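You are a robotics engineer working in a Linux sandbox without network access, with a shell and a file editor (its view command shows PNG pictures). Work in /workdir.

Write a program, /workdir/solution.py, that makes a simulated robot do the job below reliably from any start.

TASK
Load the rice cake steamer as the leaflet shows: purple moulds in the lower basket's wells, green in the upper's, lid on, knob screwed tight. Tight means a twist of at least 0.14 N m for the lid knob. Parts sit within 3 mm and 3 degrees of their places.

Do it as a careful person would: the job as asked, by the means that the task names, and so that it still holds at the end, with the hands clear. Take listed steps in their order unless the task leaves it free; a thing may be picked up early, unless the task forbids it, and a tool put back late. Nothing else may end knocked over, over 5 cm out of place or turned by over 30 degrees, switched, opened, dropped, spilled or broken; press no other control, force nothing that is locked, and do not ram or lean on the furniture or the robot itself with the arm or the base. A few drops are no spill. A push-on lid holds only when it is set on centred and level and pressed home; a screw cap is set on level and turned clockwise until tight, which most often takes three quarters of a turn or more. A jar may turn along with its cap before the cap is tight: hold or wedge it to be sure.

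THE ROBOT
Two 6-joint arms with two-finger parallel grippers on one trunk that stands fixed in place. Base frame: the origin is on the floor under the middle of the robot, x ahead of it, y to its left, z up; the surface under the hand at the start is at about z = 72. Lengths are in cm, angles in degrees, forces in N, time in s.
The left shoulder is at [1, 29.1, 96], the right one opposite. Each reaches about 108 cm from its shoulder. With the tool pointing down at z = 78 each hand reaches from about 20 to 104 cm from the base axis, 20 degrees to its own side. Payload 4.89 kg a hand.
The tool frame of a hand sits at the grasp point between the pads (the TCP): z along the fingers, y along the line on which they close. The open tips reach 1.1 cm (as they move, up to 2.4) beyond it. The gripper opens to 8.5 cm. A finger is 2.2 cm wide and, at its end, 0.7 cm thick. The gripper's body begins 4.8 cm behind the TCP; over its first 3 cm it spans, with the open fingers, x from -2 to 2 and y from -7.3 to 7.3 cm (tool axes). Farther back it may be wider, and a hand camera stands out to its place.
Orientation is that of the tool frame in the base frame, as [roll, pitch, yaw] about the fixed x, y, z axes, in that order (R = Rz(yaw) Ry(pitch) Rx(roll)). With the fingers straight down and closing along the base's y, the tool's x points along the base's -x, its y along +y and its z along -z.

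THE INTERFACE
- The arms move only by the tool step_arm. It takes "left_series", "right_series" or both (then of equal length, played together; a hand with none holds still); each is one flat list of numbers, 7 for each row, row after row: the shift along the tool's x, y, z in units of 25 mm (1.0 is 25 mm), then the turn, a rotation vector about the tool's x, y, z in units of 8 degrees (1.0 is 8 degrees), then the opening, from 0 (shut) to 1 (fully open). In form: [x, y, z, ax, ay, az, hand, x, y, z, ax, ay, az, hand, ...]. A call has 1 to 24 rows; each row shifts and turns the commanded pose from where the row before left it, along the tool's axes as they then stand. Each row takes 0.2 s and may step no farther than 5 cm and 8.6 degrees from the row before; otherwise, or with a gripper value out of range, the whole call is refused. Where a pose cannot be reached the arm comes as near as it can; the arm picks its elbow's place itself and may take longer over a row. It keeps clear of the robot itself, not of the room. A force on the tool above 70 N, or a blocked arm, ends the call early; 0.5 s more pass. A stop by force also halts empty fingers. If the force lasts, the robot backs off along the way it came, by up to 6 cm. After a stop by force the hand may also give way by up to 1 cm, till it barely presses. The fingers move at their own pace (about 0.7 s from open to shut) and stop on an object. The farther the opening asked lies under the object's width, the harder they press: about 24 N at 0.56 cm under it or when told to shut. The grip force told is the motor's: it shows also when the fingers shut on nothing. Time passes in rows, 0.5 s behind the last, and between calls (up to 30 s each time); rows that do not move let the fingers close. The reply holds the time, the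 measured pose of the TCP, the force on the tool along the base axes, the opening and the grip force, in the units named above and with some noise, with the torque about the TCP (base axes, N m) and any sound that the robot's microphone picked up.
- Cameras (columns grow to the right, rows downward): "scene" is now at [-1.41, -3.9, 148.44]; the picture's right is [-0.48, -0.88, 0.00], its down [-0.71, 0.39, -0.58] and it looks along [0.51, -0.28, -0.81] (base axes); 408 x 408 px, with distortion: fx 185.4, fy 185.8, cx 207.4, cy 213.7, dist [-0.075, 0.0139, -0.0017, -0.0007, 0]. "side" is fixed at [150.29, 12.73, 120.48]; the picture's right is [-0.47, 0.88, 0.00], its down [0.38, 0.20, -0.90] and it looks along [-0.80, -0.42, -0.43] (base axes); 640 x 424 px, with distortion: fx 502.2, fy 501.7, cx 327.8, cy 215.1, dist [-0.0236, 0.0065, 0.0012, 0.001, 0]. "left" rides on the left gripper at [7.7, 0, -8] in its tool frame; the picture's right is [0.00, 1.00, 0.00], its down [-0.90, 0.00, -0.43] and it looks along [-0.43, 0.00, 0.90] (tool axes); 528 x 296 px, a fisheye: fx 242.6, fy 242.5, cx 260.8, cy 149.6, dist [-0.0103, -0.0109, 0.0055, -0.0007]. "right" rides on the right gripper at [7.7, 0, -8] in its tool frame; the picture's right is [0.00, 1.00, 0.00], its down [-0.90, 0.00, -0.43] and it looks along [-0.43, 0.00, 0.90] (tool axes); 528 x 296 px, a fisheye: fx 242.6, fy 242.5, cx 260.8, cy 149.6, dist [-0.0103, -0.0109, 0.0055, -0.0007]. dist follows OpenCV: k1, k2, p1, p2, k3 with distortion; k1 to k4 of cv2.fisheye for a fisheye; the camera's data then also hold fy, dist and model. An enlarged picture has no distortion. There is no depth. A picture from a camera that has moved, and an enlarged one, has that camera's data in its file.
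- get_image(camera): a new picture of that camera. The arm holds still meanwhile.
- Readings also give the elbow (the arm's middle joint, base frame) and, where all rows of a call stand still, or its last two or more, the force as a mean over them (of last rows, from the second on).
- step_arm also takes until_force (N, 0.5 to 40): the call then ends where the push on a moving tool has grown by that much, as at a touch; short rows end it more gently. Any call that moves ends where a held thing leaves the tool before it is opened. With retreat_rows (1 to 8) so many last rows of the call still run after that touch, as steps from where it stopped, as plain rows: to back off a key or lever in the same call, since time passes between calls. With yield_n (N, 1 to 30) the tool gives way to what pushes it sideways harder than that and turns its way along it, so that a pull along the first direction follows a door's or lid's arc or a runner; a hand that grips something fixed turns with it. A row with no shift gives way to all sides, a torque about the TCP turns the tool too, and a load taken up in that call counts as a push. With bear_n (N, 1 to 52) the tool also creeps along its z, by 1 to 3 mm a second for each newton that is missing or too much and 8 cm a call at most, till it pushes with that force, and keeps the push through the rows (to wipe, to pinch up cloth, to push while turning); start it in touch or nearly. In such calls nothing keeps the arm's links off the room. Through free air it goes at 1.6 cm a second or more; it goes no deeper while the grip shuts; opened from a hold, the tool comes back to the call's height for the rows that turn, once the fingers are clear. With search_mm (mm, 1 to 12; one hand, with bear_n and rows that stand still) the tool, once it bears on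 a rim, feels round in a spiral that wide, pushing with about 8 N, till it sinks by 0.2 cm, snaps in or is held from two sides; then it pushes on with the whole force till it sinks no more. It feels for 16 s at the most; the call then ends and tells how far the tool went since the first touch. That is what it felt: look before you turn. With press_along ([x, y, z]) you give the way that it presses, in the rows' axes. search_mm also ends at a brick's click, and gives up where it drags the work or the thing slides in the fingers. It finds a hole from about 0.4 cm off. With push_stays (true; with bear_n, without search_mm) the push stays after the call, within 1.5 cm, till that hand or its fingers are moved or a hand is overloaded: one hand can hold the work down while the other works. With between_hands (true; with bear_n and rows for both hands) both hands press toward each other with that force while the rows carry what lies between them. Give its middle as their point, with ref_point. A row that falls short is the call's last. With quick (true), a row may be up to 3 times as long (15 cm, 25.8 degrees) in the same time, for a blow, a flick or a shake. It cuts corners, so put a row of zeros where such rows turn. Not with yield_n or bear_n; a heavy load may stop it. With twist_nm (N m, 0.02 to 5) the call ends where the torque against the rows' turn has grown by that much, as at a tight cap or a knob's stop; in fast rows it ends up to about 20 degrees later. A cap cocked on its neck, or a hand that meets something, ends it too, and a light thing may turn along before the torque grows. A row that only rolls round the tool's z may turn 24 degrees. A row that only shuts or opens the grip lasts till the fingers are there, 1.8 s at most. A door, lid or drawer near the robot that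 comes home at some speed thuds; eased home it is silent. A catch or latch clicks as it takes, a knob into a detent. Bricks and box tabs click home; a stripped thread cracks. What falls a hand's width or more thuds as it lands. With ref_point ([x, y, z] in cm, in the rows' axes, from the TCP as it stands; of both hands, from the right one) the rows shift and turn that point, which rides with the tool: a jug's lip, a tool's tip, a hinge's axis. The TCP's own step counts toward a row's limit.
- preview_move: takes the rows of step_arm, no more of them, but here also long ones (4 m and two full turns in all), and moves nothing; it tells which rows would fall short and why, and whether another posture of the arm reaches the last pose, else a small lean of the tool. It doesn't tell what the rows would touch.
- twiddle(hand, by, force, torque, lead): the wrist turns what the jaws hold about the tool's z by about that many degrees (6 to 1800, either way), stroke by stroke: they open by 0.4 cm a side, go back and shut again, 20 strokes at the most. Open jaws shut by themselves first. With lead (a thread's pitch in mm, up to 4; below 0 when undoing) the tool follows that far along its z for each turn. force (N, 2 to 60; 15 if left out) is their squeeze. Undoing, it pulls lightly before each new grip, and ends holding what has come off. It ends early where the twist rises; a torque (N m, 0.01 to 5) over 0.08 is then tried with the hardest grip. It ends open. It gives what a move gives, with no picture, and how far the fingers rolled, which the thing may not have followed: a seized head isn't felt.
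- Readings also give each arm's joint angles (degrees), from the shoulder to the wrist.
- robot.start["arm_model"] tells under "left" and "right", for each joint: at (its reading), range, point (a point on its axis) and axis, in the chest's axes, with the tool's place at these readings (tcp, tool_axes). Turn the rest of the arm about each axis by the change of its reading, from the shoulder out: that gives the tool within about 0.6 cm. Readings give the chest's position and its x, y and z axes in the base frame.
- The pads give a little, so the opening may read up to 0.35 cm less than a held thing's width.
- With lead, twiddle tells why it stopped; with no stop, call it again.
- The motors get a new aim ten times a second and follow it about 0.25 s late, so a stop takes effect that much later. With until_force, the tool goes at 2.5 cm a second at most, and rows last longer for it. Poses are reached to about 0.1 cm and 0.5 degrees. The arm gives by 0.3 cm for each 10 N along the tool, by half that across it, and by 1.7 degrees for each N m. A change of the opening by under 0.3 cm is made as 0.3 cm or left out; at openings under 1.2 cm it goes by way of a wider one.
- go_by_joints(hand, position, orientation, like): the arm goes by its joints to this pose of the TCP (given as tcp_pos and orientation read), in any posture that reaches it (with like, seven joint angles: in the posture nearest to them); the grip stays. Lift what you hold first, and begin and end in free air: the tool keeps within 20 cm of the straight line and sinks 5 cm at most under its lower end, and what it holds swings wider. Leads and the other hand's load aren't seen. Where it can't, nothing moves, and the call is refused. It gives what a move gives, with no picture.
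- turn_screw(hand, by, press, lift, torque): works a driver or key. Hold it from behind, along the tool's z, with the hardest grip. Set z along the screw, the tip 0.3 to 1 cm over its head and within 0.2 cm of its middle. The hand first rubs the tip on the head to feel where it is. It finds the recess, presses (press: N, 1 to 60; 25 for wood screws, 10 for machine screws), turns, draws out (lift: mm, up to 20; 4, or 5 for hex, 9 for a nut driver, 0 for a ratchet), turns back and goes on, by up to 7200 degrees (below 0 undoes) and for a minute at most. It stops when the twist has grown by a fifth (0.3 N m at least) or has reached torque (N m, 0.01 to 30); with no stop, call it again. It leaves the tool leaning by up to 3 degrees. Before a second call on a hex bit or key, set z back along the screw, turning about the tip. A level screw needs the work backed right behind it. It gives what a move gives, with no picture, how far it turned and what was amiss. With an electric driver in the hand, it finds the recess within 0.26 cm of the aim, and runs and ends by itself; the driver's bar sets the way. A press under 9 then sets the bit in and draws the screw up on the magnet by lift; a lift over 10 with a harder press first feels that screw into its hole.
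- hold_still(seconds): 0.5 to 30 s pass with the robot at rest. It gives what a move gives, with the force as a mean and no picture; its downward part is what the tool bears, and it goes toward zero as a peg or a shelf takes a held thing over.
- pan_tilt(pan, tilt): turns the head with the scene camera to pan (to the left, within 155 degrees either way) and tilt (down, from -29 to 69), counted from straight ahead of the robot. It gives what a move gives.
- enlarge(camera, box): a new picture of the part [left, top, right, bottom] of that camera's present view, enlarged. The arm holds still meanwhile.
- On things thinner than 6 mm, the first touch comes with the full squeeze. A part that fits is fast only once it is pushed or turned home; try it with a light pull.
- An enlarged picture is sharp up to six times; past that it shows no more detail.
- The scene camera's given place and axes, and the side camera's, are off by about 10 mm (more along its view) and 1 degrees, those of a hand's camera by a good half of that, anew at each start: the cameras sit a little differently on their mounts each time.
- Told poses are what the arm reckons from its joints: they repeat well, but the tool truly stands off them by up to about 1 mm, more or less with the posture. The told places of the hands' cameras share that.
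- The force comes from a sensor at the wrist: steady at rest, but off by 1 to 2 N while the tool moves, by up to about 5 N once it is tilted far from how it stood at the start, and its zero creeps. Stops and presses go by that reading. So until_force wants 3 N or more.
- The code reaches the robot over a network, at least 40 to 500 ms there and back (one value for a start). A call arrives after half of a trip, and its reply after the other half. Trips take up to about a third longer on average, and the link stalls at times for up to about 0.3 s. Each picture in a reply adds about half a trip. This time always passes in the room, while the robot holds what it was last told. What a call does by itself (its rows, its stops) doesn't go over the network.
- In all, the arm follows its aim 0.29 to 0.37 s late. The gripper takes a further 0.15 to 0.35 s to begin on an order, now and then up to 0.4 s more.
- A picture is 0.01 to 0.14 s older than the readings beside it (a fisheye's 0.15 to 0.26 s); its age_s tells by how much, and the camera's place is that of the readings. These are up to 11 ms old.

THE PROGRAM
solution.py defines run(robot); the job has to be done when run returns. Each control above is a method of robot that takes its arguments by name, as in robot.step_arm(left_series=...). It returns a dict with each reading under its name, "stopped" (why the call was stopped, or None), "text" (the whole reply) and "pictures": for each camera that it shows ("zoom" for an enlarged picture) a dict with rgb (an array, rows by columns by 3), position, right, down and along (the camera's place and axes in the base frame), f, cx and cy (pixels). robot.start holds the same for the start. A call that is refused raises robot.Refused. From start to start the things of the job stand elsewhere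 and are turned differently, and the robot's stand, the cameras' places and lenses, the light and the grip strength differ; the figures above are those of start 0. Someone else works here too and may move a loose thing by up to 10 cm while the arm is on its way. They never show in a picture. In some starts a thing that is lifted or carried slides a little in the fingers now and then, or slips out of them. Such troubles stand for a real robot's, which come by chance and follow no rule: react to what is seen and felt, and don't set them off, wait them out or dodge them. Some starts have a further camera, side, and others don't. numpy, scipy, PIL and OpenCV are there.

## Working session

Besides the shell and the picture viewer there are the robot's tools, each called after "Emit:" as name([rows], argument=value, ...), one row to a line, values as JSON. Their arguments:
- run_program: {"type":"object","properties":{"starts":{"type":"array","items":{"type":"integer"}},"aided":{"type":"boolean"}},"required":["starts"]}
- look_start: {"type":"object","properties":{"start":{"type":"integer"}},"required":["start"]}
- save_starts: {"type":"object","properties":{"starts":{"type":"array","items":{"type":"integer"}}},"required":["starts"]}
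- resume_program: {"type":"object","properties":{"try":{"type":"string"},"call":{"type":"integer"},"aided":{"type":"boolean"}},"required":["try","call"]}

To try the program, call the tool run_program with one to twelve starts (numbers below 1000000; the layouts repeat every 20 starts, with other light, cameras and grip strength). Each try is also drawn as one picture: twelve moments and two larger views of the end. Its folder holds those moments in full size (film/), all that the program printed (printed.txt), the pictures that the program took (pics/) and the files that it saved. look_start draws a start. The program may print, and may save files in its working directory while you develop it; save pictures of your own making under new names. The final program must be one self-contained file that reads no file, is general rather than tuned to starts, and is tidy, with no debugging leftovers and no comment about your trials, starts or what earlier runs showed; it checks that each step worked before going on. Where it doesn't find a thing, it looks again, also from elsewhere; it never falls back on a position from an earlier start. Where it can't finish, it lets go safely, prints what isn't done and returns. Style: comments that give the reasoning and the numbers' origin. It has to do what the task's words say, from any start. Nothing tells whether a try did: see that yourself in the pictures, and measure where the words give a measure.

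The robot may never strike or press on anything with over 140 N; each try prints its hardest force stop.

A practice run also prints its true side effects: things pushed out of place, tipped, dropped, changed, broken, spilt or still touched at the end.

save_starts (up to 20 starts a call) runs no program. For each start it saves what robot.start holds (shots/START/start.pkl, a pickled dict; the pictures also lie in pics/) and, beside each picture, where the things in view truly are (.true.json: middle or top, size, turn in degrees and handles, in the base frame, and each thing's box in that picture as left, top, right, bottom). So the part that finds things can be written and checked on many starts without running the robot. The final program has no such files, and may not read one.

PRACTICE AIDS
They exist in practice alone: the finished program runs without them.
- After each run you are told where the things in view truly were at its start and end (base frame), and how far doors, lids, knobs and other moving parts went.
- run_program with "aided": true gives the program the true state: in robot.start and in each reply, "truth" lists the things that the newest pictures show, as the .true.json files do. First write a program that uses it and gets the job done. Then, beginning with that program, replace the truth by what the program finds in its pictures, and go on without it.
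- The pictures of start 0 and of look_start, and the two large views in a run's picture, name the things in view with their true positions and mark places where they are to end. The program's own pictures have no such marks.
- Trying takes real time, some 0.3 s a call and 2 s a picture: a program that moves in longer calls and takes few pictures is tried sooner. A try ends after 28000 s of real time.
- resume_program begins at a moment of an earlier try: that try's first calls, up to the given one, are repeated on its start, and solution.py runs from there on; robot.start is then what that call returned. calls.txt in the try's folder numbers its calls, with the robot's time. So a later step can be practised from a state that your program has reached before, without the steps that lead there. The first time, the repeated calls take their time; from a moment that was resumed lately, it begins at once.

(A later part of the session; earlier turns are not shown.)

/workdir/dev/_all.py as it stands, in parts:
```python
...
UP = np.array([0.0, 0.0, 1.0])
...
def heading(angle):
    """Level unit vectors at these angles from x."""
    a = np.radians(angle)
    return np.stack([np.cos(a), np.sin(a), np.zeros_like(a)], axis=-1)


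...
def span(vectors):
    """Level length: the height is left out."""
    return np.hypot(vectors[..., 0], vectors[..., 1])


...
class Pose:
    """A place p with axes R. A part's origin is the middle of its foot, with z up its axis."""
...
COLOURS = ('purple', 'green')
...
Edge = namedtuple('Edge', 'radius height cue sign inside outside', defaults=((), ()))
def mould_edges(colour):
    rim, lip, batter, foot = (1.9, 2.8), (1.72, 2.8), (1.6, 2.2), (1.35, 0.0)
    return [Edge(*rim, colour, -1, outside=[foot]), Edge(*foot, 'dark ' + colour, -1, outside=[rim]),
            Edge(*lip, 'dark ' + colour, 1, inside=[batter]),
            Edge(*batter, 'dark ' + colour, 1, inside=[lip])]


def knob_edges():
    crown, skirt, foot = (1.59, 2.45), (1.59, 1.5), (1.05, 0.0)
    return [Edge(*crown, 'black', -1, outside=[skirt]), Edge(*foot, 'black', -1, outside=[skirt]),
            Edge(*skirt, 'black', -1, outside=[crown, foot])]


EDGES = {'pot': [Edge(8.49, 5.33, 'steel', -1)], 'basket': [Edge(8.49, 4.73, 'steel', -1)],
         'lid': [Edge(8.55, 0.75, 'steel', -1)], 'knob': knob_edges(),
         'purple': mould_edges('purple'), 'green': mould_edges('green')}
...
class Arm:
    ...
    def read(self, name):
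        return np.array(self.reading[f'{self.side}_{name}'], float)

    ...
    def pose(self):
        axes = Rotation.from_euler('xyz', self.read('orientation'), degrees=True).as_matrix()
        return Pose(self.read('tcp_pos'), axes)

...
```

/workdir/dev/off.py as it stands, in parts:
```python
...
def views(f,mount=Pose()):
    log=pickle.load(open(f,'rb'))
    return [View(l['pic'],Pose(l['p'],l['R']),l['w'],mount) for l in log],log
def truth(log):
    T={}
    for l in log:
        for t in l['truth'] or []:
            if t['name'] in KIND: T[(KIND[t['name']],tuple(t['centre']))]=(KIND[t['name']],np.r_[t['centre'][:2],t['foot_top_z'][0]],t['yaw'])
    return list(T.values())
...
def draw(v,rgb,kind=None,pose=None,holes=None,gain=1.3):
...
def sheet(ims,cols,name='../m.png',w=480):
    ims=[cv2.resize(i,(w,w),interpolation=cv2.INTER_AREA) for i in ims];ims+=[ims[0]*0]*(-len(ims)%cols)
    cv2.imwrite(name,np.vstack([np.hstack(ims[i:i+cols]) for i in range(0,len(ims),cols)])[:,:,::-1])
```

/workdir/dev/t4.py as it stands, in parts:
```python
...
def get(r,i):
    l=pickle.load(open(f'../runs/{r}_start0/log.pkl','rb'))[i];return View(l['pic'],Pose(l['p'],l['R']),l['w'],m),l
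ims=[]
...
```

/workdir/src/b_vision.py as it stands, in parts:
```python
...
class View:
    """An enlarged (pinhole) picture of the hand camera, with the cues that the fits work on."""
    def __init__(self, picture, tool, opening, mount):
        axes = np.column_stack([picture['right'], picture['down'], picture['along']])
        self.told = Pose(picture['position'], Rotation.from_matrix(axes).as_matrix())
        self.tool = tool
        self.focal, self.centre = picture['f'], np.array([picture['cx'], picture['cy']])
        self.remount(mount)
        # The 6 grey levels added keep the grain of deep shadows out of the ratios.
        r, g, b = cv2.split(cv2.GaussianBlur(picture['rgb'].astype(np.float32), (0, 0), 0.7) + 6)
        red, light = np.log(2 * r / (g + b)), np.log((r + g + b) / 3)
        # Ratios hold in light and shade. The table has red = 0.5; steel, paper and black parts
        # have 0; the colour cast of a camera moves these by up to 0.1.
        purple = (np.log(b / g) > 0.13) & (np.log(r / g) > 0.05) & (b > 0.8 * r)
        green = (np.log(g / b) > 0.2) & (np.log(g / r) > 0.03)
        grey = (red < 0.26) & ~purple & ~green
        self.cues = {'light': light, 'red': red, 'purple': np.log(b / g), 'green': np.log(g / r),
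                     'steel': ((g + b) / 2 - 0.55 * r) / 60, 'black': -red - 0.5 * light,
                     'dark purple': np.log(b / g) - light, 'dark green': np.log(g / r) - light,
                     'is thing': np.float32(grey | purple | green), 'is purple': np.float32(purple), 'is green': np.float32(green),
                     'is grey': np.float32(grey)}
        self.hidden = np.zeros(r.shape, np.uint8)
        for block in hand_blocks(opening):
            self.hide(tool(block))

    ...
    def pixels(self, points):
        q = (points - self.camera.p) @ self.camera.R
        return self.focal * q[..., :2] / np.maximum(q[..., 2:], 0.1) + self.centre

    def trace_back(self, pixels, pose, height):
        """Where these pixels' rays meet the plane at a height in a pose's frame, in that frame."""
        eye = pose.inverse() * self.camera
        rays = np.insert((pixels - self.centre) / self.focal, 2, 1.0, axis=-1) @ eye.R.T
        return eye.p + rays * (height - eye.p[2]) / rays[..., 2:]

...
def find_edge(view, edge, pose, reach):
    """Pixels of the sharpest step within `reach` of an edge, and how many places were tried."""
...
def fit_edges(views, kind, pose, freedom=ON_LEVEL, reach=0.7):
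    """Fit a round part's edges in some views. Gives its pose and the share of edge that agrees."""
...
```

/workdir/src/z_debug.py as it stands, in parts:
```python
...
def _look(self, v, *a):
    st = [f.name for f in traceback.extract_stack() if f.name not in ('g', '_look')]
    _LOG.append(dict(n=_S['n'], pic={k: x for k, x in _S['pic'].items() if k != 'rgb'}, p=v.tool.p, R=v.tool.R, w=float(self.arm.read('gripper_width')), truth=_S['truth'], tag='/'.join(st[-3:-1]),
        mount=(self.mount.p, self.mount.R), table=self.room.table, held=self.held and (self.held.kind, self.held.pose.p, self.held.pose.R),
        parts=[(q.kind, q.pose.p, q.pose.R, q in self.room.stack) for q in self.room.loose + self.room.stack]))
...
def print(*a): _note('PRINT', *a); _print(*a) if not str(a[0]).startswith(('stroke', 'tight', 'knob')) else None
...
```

Emit:
run_program(starts=[0,3], aided=true)

```text
start 0: the program ran to its end; ended at 210 s after 124 calls; force stops 0; side effects: none; picture: runs/011_start0/film.png
truly, at the start (base frame, cm): steamer pot middle [72.0, -32.7, 74.7], turned -180.0 degrees; steamer basket middle [96.0, -35.2, 74.4], turned 146.0 degrees; purple cake mould middle [84.6, -13.7, 73.4], turned 46.0 degrees; purple cake mould middle [92.3, -18.3, 73.4], turned 155.0 degrees; purple cake mould middle [61.3, -17.7, 73.4], turned -158.0 degrees; purple cake mould middle [70.8, -12.0, 73.4], turned -73.0 degrees; purple cake mould middle [54.3, -18.4, 73.4], turned -86.0 degrees; steamer basket middle [47.6, -35.7, 74.4], turned -145.0 degrees; green cake mould middle [53.9, -12.3, 73.4], turned -174.0 degrees; green cake mould middle [74.6, -20.5, 73.4], turned 90.0 degrees; green cake mould middle [29.7, -17.2, 73.4], turned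 1.0 degrees; green cake mould middle [35.8, -14.7, 73.4], turned 57.0 degrees; green cake mould middle [45.4, -12.4, 73.4], turned -64.0 degrees; steamer lid middle [107.1, -18.5, 73.9], turned 176.0 degrees; lid knob middle [43.6, -53.0, 73.4], turned 131.0 degrees; steamer leaflet middle [73.2, -54.2, 85.3], turned 180.0 degrees
truly, at the end (base frame, cm): steamer pot middle [72.0, -32.7, 74.7], turned -180.0 degrees; steamer basket middle [72.0, -32.7, 79.1], turned 180.0 degrees; purple cake mould middle [76.4, -34.1, 78.5], turned -53.0 degrees; purple cake mould middle [72.1, -37.3, 78.5], turned -126.0 degrees; purple cake mould middle [69.2, -28.9, 78.5], turned -77.0 degrees; purple cake mould middle [74.8, -29.0, 78.5], turned -13.0 degrees; purple cake mould middle [54.3, -18.4, 73.4], turned -86.0 degrees; steamer basket middle [47.6, -35.7, 74.4], turned -145.0 degrees; green cake mould middle [53.9, -12.3, 73.4], turned -174.0 degrees; green cake mould middle [74.6, -20.5, 73.4], turned 90.0 degrees; green cake mould middle [29.7, -17.2, 73.4], turned 1.0 degrees; green cake mould middle [35.8, -14.7, 73.4], turned 57.0 degrees; green cake mould middle [45.4, -12.4, 73.4], turned -64.0 degrees; steamer lid middle [107.1, -18.5, 73.9], turned 176.0 degrees; lid knob middle [43.6, -53.0, 73.4], turned 131.0 degrees
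Trying again: the purple mould is not where it was
Trying again: the purple mould is not where it was
Trying again: the purple mould is not where it was
Trying again: the purple mould is not where it was
Trying again: the purple mould is not where it was
Trying again: the purple mould is not where it was
Trying again: the purple mould is not where it was
Trying again: the purple mould is not where it was
Stopped: it went wrong too often. Not done: the purple moulds, the upper basket, the green moulds, the lid, the knob.

start 3: the program ran to its end; ended at 105 s after 61 calls; force stops 0; side effects: none; picture: runs/011_start3/film.png
truly, at the start (base frame, cm): steamer pot middle [72.0, -32.7, 74.7], turned -180.0 degrees; steamer basket middle [95.2, -35.9, 74.4], turned 142.0 degrees; purple cake mould middle [87.8, -12.6, 73.4], turned -118.0 degrees; purple cake mould middle [90.0, -18.9, 73.4], turned 180.0 degrees; purple cake mould middle [59.0, -11.8, 73.4], turned -173.0 degrees; purple cake mould middle [67.1, -11.7, 73.4], turned 172.0 degrees; purple cake mould middle [72.7, -19.3, 73.4], turned 172.0 degrees; steamer basket middle [47.7, -35.5, 74.4], turned -147.0 degrees; green cake mould middle [39.3, -13.9, 73.4], turned 130.0 degrees; green cake mould middle [55.1, -18.2, 73.4], turned -47.0 degrees; green cake mould middle [30.0, -22.8, 73.4], turned -15.0 degrees; green cake mould middle [30.7, -33.1, 73.4], turned 175.0 degrees; green cake mould middle [74.7, -11.4, 73.4], turned 165.0 degrees; steamer lid middle [108.7, -17.7, 73.9], turned 178.0 degrees; lid knob middle [45.8, -14.9, 73.4], turned -131.0 degrees; steamer leaflet middle [77.7, -54.7, 85.3], turned -180.0 degrees
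truly, at the end (base frame, cm): steamer pot middle [72.0, -32.7, 74.7], turned -180.0 degrees; steamer basket middle [72.2, -32.7, 79.1], turned -180.0 degrees; purple cake mould middle [87.8, -12.6, 73.4], turned -118.0 degrees; purple cake mould middle [90.0, -18.9, 73.4], turned 180.0 degrees; purple cake mould middle [59.0, -11.8, 73.4], turned -173.0 degrees; purple cake mould middle [67.1, -11.7, 73.4], turned 172.0 degrees; purple cake mould middle [72.7, -19.3, 73.4], turned 172.0 degrees; steamer basket middle [47.7, -35.5, 74.4], turned -147.0 degrees; green cake mould middle [39.3, -13.9, 73.4], turned 130.0 degrees; green cake mould middle [55.1, -18.2, 73.4], turned -47.0 degrees; green cake mould middle [30.0, -22.8, 73.4], turned -15.0 degrees; green cake mould middle [30.7, -33.1, 73.4], turned 175.0 degrees; green cake mould middle [74.7, -11.4, 73.4], turned 165.0 degrees; steamer lid middle [108.7, -17.7, 73.9], turned 178.0 degrees; lid knob middle [45.8, -14.9, 73.4], turned -131.0 degrees; steamer leaflet middle [77.7, -54.7, 85.3], turned -180.0 degrees
Trying again: the purple mould is not where it was
Trying again: the purple mould is not where it was
Trying again: the purple mould is not where it was
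Trying again: the purple mould is not where it was
Trying again: the purple mould is not where it was
Stopped: it went wrong too often. Not done: the purple moulds, the upper basket, the green moulds, the lid, the knob.
```

```bash
cd /workdir/dev; cat ../runs/011_start0/notes.txt | head -50; cat >> off.py <<'E'
def load(run):
    d=f'/workdir/runs/{run}';log=pickle.load(open(d+'/log.pkl','rb'));files=sorted(glob.glob(d+'/pics/*_zoom.png'))[-len(log):]
    for l,f in zip(log,files): l['file']=f
    return log
def view(l):
    l['pic']['rgb']=cv2.imread(l['file'])[:,:,::-1].copy();return View(l['pic'],Pose(l['p'],l['R']),l['w'],Pose(*l['mount']))
E
cat > t6.py <<'E'
from off import *
ims=[]
for run in sys.argv[1:]:
  for l in load(run):
    if 'pick' in l['tag'].split('/')[0] and l['w']>4.7 and l['w']<5.3 and len(ims)<8:
        v=view(l);c=[t for t in truth([l]) if t[0] in COLOURS];t=min(c,key=lambda t:span(t[1]-l['p']))
        p,s=fit_edges([v],t[0],Pose(t[1]+[.1,.1,0]));print(l['n'],l['tag'],p.p-t[1],s)
        im=draw(v,l['pic']['rgb'],t[0],p);u=v.pixels(p(2.5*UP)).astype(int);ims.append(im[max(0,u[1]-60):u[1]+60,u[0]-60:u[0]+60])
sheet(ims,4)
E
python3 t6.py 011_start0 011_start3
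```

```text
[20 t39] survey [-0.48 -0.3   0.35] [ 0.15 -0.51  0.1 ] 72.02 ['ba', 'ba', 'gr', 'gr', 'gr', 'gr', 'gr', 'kn', 'li', 'pu', 'pu', 'pu', 'pu', 'pu'] [ 73.74 -44.59  72.02]
[22 t48] refit pot err [0.03 0.1  0.02] tilt 0.0/0 yaw 0.0
[24 t51] refit basket err [-0.    0.16  0.02] tilt 0.0/0 yaw 0.2
[28 t58] picked basket [ 96.   -35.04  72.02] err [-0.    0.16  0.02] tilt 0.0/0 yaw 0.2 [-0.03  8.3   4.39] 0.1 0.4
[30 t62] held basket True [0.03 8.23 4.48] 0.4 err [-0.07  0.14 -0.02] tilt 0.6/1 yaw -0.0
[32 t66] lowered True [-0.03  0.01 -0.01] [ 0.6 -0.2 -1.6]
[36 t71] refit basket err [0.03 0.12 0.02] tilt 0.0/0 yaw -0.1
[40 t79] PRINT Trying again: the purple mould is not where it was
[47 t89] picked purple [ 92.04 -18.26  72.02] err [-0.26  0.04  0.02] tilt 0.0/0 [0.02 0.   4.  ] 0.1 3.8
[49 t93] held purple True [-0.24  0.04  3.94] 3.4 err [-0.06 -0.01  0.12] tilt 3.3/0
[49 t93] refit basket err [-0.02  0.04  0.02] tilt 0.0/0 yaw -0.0
[51 t97] lowered True [0.06 0.02 0.13] [ 0.9 -0.1  0.8]
[57 t105] PRINT Trying again: the purple mould is not where it was
[64 t116] picked purple [ 84.43 -13.86  72.02] err [-0.17 -0.16  0.02] tilt 0.0/0 [-0.03  0.    3.95] 0.0 3.8
[66 t120] held purple True [-0.3  -0.01  3.82] 6.5 err [-0.1   0.11  0.07] tilt 6.5/1
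[66 t120] refit basket err [0.03 0.14 0.02] tilt 0.0/0 yaw 0.1
[68 t125] lowered True [0.08 0.02 0.26] [0.4 0.1 1.4]
[74 t133] PRINT Trying again: the purple mould is not where it was
[81 t144] picked purple [ 70.47 -11.92  72.02] err [-0.33  0.08  0.02] tilt 0.0/0 [0.02 0.   3.95] 0.1 3.8
[83 t147] held purple True [-0.32  0.01  3.88] 3.4 err [-0.08  0.08  0.06] tilt 3.3/0
[83 t147] refit basket err [0.02 0.18 0.02] tilt 0.0/0 yaw -0.1
[85 t152] lowered True [ 0.05 -0.06  0.15] [0.5 0.4 0.8]
[93 t165] picked purple [ 61.15 -17.81  72.02] err [-0.15 -0.11  0.02] tilt 0.0/0 [0.01 0.   3.99] 0.2 3.8
[95 t168] held purple True [-0.06 -0.    3.74] 1.5 err [ 0.19 -0.05  0.26] tilt 1.5/0
[95 t168] refit basket err [-0.02  0.16  0.02] tilt 0.0/0 yaw -0.0
[97 t173] lowered True [0.07 0.03 0.27] [ 1.1 -0.1  0.7]
[103 t180] PRINT Trying again: the purple mould is not where it was
[108 t187] PRINT Trying again: the purple mould is not where it was
[113 t194] PRINT Trying again: the purple mould is not where it was
[118 t201] PRINT Trying again: the purple mould is not where it was
[123 t208] PRINT Trying again: the purple mould is not where it was
[124 t210] PRINT Stopped: it went wrong too often. Not done: the purple moulds, the upper basket, the green moulds, the lid, the knob.Traceback (most recent call last):
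  File "/workdir/dev/t6.py", line 9, in <module>
    sheet(ims,4)
    ~~~~~^^^^^^^
  File "/workdir/dev/off.py", line 30, in sheet
    ims=[cv2.resize(i,(w,w),interpolation=cv2.INTER_AREA) for i in ims];ims+=[ims[0]*0]*(-len(ims)%cols)
                                                                              ~~~^^^
IndexError: list index out of range
```

View /workdir/m.png

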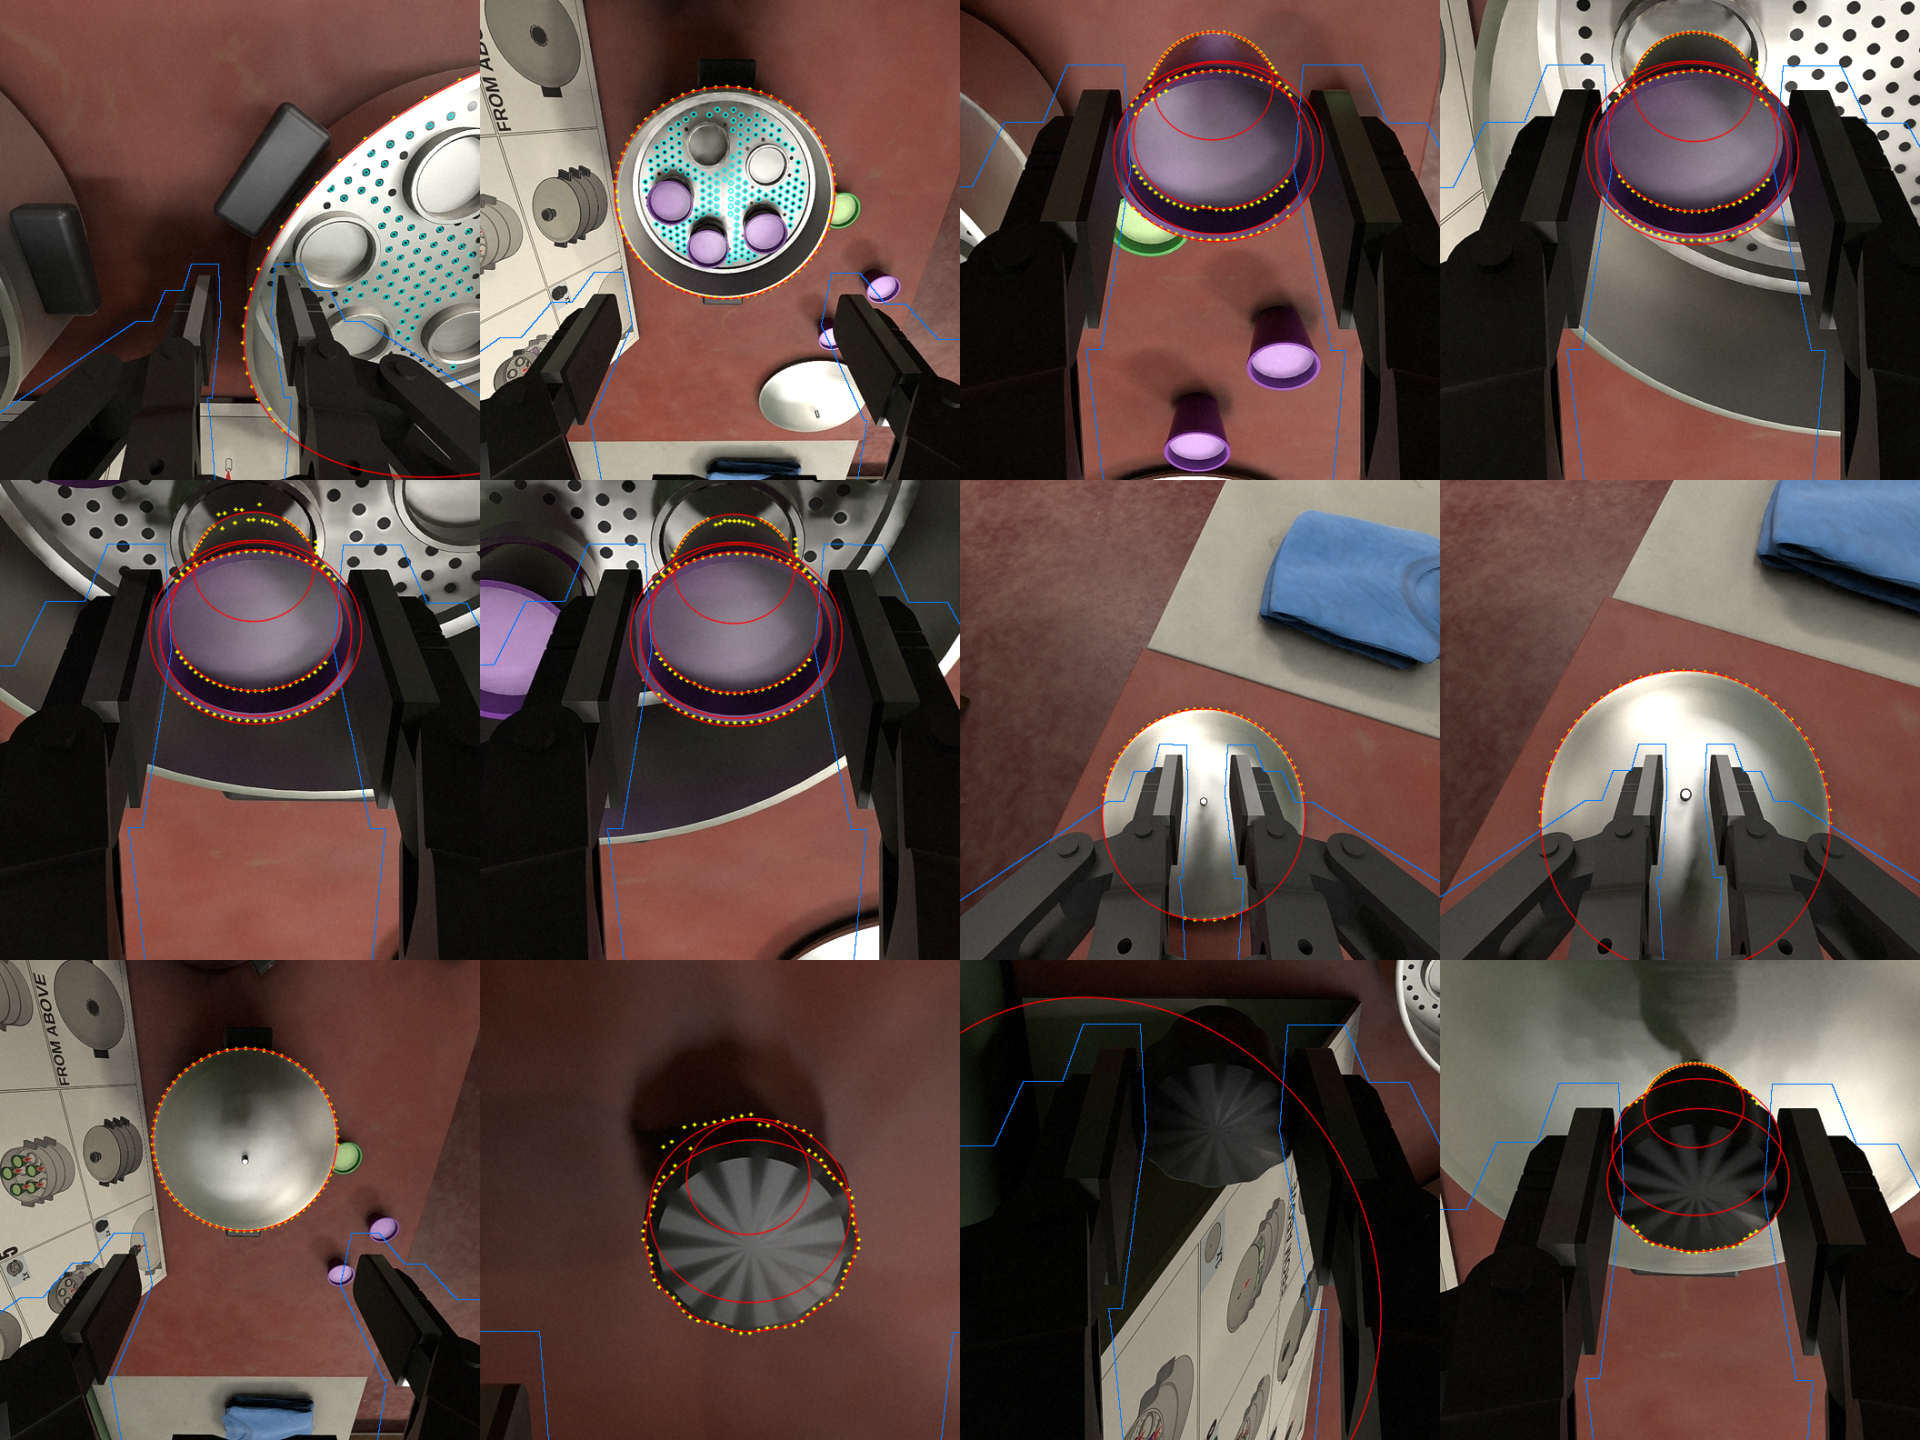

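```bash
cd /workdir/dev; sed -i "s/'pick' in l\['tag'\].split('\/')\[0\]/l['tag'].endswith('pick')/" t6.py; python3 t6.py 011_start0 011_start3
```

```text
40 add_mould/pick [-0.22  0.07  0.  ] 0.6708860759493671
57 add_mould/pick [-0.2 -0.1  0. ] 0.6265822784810127
74 add_mould/pick [-0.31  0.06  0.  ] 0.6708860759493671
103 add_mould/pick [-0.09 -0.    0.  ] 0.4645161290322581
108 add_mould/pick [-0.13  0.13  0.  ] 0.5576923076923077
113 add_mould/pick [ 0.17 -0.02  0.  ] 0.60625
118 add_mould/pick [ 0.14 -0.02  0.  ] 0.5949367088607594
123 add_mould/pick [ 0.02 -0.13  0.  ] 0.5897435897435898
```

View /workdir/m.png

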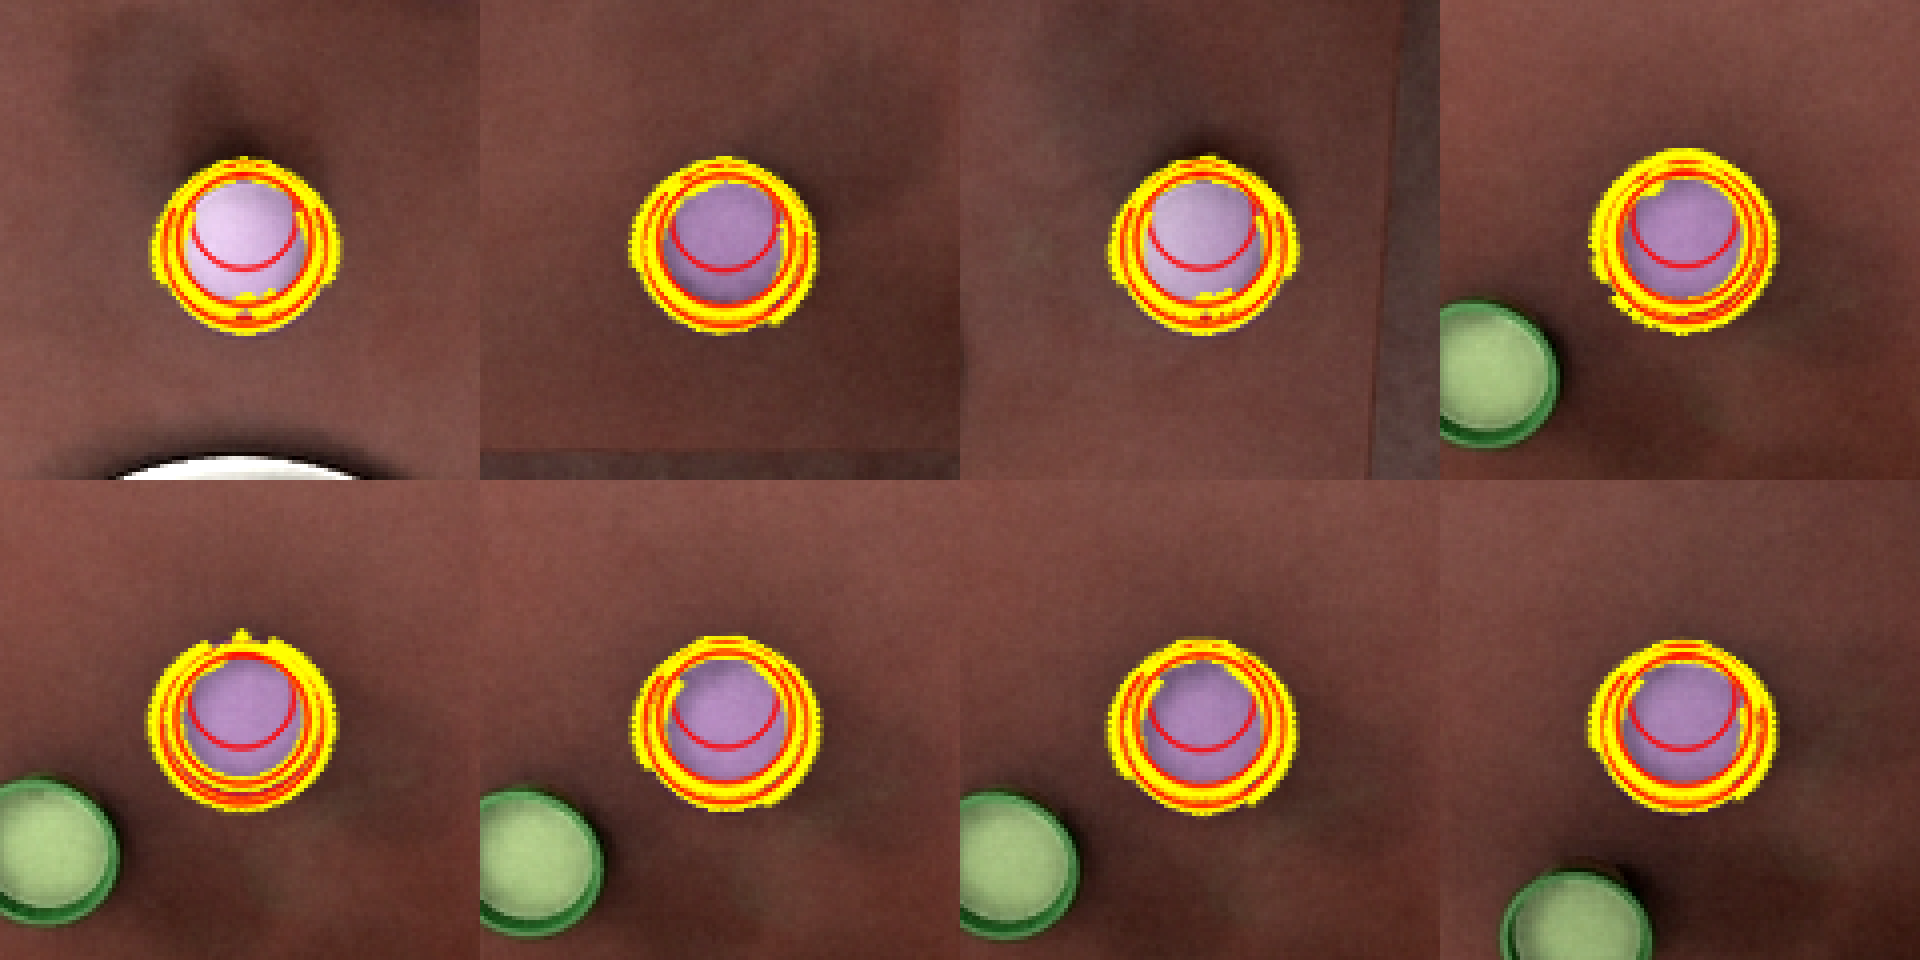

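```bash
cd /workdir/dev; cat > t7.py <<'E'
from off import *
ims=[]
for l in load('011_start0'):
    print(l['n'],l['tag'],l['p'],round(l['pic']['f']),cv2.imread(l['file']).shape) if l['n']<50 else 0
def unwrap(v,rgb,pose,h):
    out=heading(np.arange(0,360,1.));r=np.arange(1,2.4,.005)
    uv=v.pixels(pose(out[None]*r[:,None,None]+h*UP)).astype(np.float32)
    im=cv2.convertScaleAbs(cv2.remap(rgb,uv,None,cv2.INTER_CUBIC),alpha=1.5)
    for k in np.arange(1.2,2.3,.1): im[int(round((k-1)/.005)),::8]=(255,255,0) if abs(k-1.9)>.01 else (0,255,255)
    return im
for f in sorted(glob.glob('../runs/010_*/log.pkl'))[:4]:
    V,log=views(f)
    for i in (7,9): ims.append(cv2.convertScaleAbs(log[i]['pic']['rgb'],alpha=1.5))
sheet(ims,4)
E
python3 t7.py
```

```text
3 do/survey [ 37.92 -27.97 108.02] 312 (528, 528, 3)
5 do/survey [ 54.02 -28.07 107.94] 312 (528, 528, 3)
7 do/survey [ 69.97 -28.01 107.98] 312 (528, 528, 3)
9 do/survey [ 84.03 -27.99 108.01] 312 (528, 528, 3)
11 do/survey [ 47.98 -35.25  86.1 ] 312 (528, 528, 3)
13 do/survey [ 47.09 -34.16  86.03] 312 (528, 528, 3)
15 do/survey [ 41.36 -31.15  84.25] 312 (528, 528, 3)
17 do/survey [ 44.55 -36.31  85.75] 312 (528, 528, 3)
20 do/survey [ 45.9  -35.68  85.96] 312 (528, 528, 3)
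22 add_cover/locate_stack [ 70.55 -33.41  91.35] 312 (528, 528, 3)
24 persist/add_cover [ 93.72 -27.    84.38] 338 (528, 528, 3)
30 do/persist [ 65.59 -27.29  84.27] 123 (528, 528, 3)
36 persist/add_cover [ 70.92 -34.55  93.48] 312 (528, 528, 3)
38 persist/add_mould [ 92.22 -18.32  83.95] 312 (528, 528, 3)
40 add_mould/pick [ 91.27 -18.31  96.09] 312 (528, 528, 3)
43 persist/add_mould [ 91.99 -18.28  83.96] 312 (528, 528, 3)
49 fill/persist [ 72.05 -37.27  87.46] 312 (528, 528, 3)
```

View /workdir/m.png

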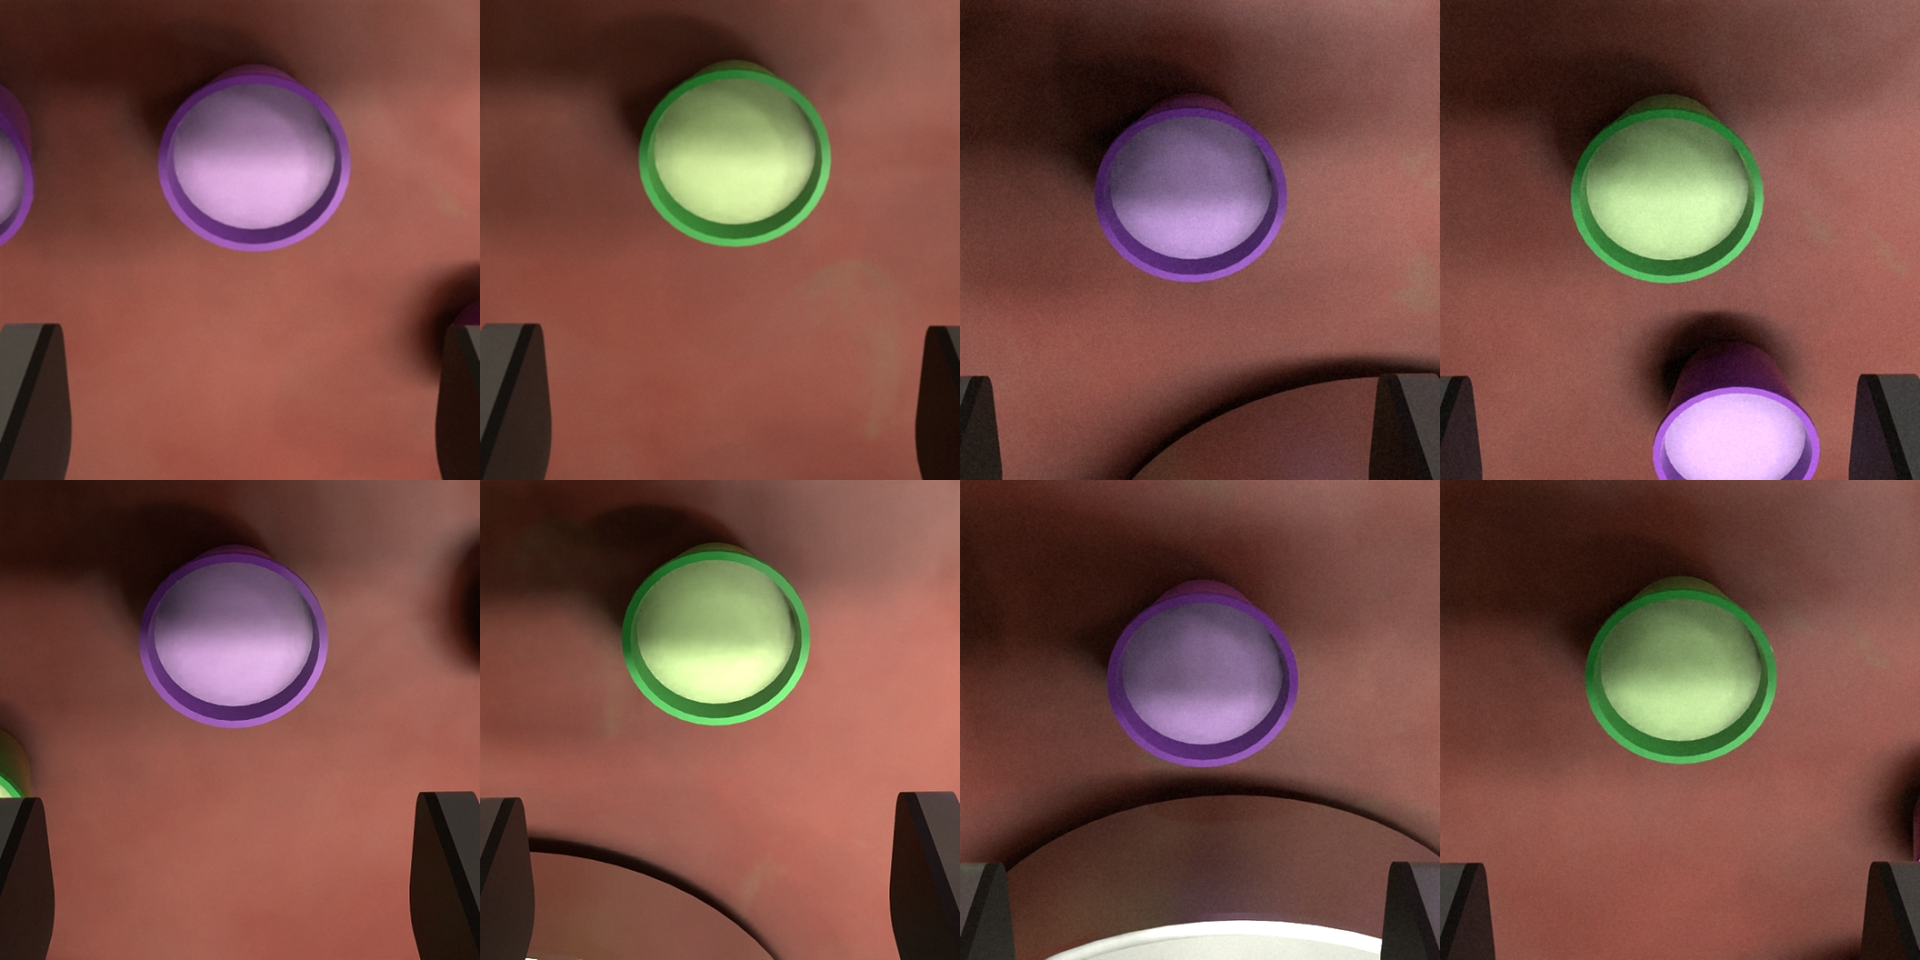

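```bash
cd /workdir/src; python3 - <<'E'
s=open('b_vision.py').read()
a=s.index("        self.cues = {");b=s.index("        self.hidden = ")
s=s[:a]+'''        self.cues = {'light': light, 'is thing': grey | purple | green, 'is grey': grey,
                     'is purple': purple, 'is green': green, 'black': -red - 0.5 * light}
        # Edges are found on sums of the channels, which blur evenly to both sides. Each colour's
        # batter is paler than its mould, most of all in the channel that the mould swallows.
        edges = {'steel': (g + b) / 2 - 0.55 * r, 'purple': b - g, 'green': g - r,
                 'purple batter': g, 'green batter': r,
                 'purple wall': b - g - 0.6 * r, 'green wall': g - 1.6 * r}
        self.cues.update({name: cue / 60 for name, cue in edges.items()})
        self.cues = {name: np.float32(cue) for name, cue in self.cues.items()}
'''+s[b:]
open('b_vision.py','w').write(s)
s=open('a_base.py').read()
a=s.index("    return [Edge(*rim, colour");b=s.index("def knob_edges")
s=s[:a]+'''    return [Edge(*rim, colour, -1, outside=[foot]), Edge(*foot, colour + ' wall', -1, outside=[rim]),
            Edge(*lip, colour + ' batter', -1, inside=[batter]),
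            Edge(*batter, colour + ' batter', -1, inside=[lip])]


'''+s[b:]
open('a_base.py','w').write(s)
s=open('z_debug.py').read()
s=s.replace("tag='/'.join(st[-3:-1])","tag='/'.join(st[-2:])")
open('z_debug.py','w').write(s)
E
cd ../dev; cat > t8.py <<'E'
from off import *
import _all
m=Pose(*pickle.load(open('m0.pkl','rb')))
D=[]
for r in ('003','004','005'):
    for i,l in enumerate(pickle.load(open(f'../runs/{r}_start0/log.pkl','rb'))):
        if l['box'] is None or 'dist' in l['pic'] and np.any(l['pic']['dist']) or l['pic']['rgb'].shape[0]!=528 or not l['truth']: continue
        v=View(l['pic'],Pose(l['p'],l['R']),l['w'],m)
        for t in truth([l]):
            if t[0] in COLOURS:
                d=np.linalg.norm(v.camera.p-t[1]-2.5*UP);u=v.pixels(t[1]+2.5*UP)
                if v.focal/d>25 and (u>60).all() and (u<468).all() and span(v.camera.p-t[1])<(v.camera.p[2]-t[1][2]):
                    D.append([v,t[0],Pose(t[1]+[0,.1,0]),f'{r}.{i}',l,t[1]])
for it in range(4):
    F=[]
    for d in D:
        d[2],s=fit_edges([d[0]],d[1],d[2],reach=.4);F.append([find_edge(d[0],e,d[2],.17)[0] for e in EDGES[d[1]]])
        if it==3:print(d[3],d[1],d[2].p-d[5],round(s,2),round(d[0].focal),round(float(np.degrees(np.arctan2(span(d[0].camera.p-d[2].p),d[0].camera.p[2]-d[2].p[2]-2.5)))))
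    x0=np.array([[e.radius,e.height] for e in EDGES['purple']]).ravel()
    def res(x):
        out=[(x[[1,3,5]]-[2.8,0,2.8])*30]
        for k,(d,f) in enumerate(zip(D,F)):
            p=Pose(d[2].p+np.r_[x[8+2*k:10+2*k],0])
            for j in range(4): out.append((span(d[0].trace_back(f[j],p,x[2*j+1]))-x[2*j])/.02)
        return np.concatenate(out)
    x=least_squares(res,np.r_[x0,np.zeros(2*len(D))],loss='cauchy').x;print(np.round(x[:8],3).tolist())
    for c in COLOURS: EDGES[c]=[e._replace(radius=x[2*j],height=x[2*j+1],inside=[tuple(x[2*(5-j):2*(5-j)+2])] if j>1 else (),outside=[tuple(x[2*(1-j):2*(1-j)+2])] if j<2 else ()) for j,e in enumerate(EDGES[c])]
ims=[]
for d in D[:12]:
    v=d[0];im=draw(v,d[4]['pic']['rgb'],d[1],d[2]);u=v.pixels(d[2](2*UP));h=v.focal/np.linalg.norm(v.camera.p-d[2].p)*3.2
    ims.append(cv2.getRectSubPix(im,(int(2*h),int(2*h)),tuple(u)))
sheet(ims,4)
E
python3 t8.py
```

```text
[1.937, 2.806, 1.347, 0.251, 1.75, 2.811, 1.66, 2.311]
[1.933, 2.817, 1.354, 0.282, 1.747, 2.807, 1.662, 2.315]
[1.93, 2.825, 1.345, 0.274, 1.743, 2.806, 1.66, 2.324]
005.7 purple [-0.06  0.12  0.  ] 0.77 664 38
005.8 purple [0.01 0.07 0.  ] 0.76 664 38
005.9 purple [-0.04  0.17  0.  ] 0.82 664 38
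005.10 purple [0.01 0.18 0.  ] 0.6 664 38
005.11 purple [-0.06  0.09  0.  ] 0.9 664 38
005.12 purple [-0.03  0.12  0.  ] 0.61 664 38
[1.93, 2.829, 1.352, 0.297, 1.741, 2.806, 1.659, 2.328]
```

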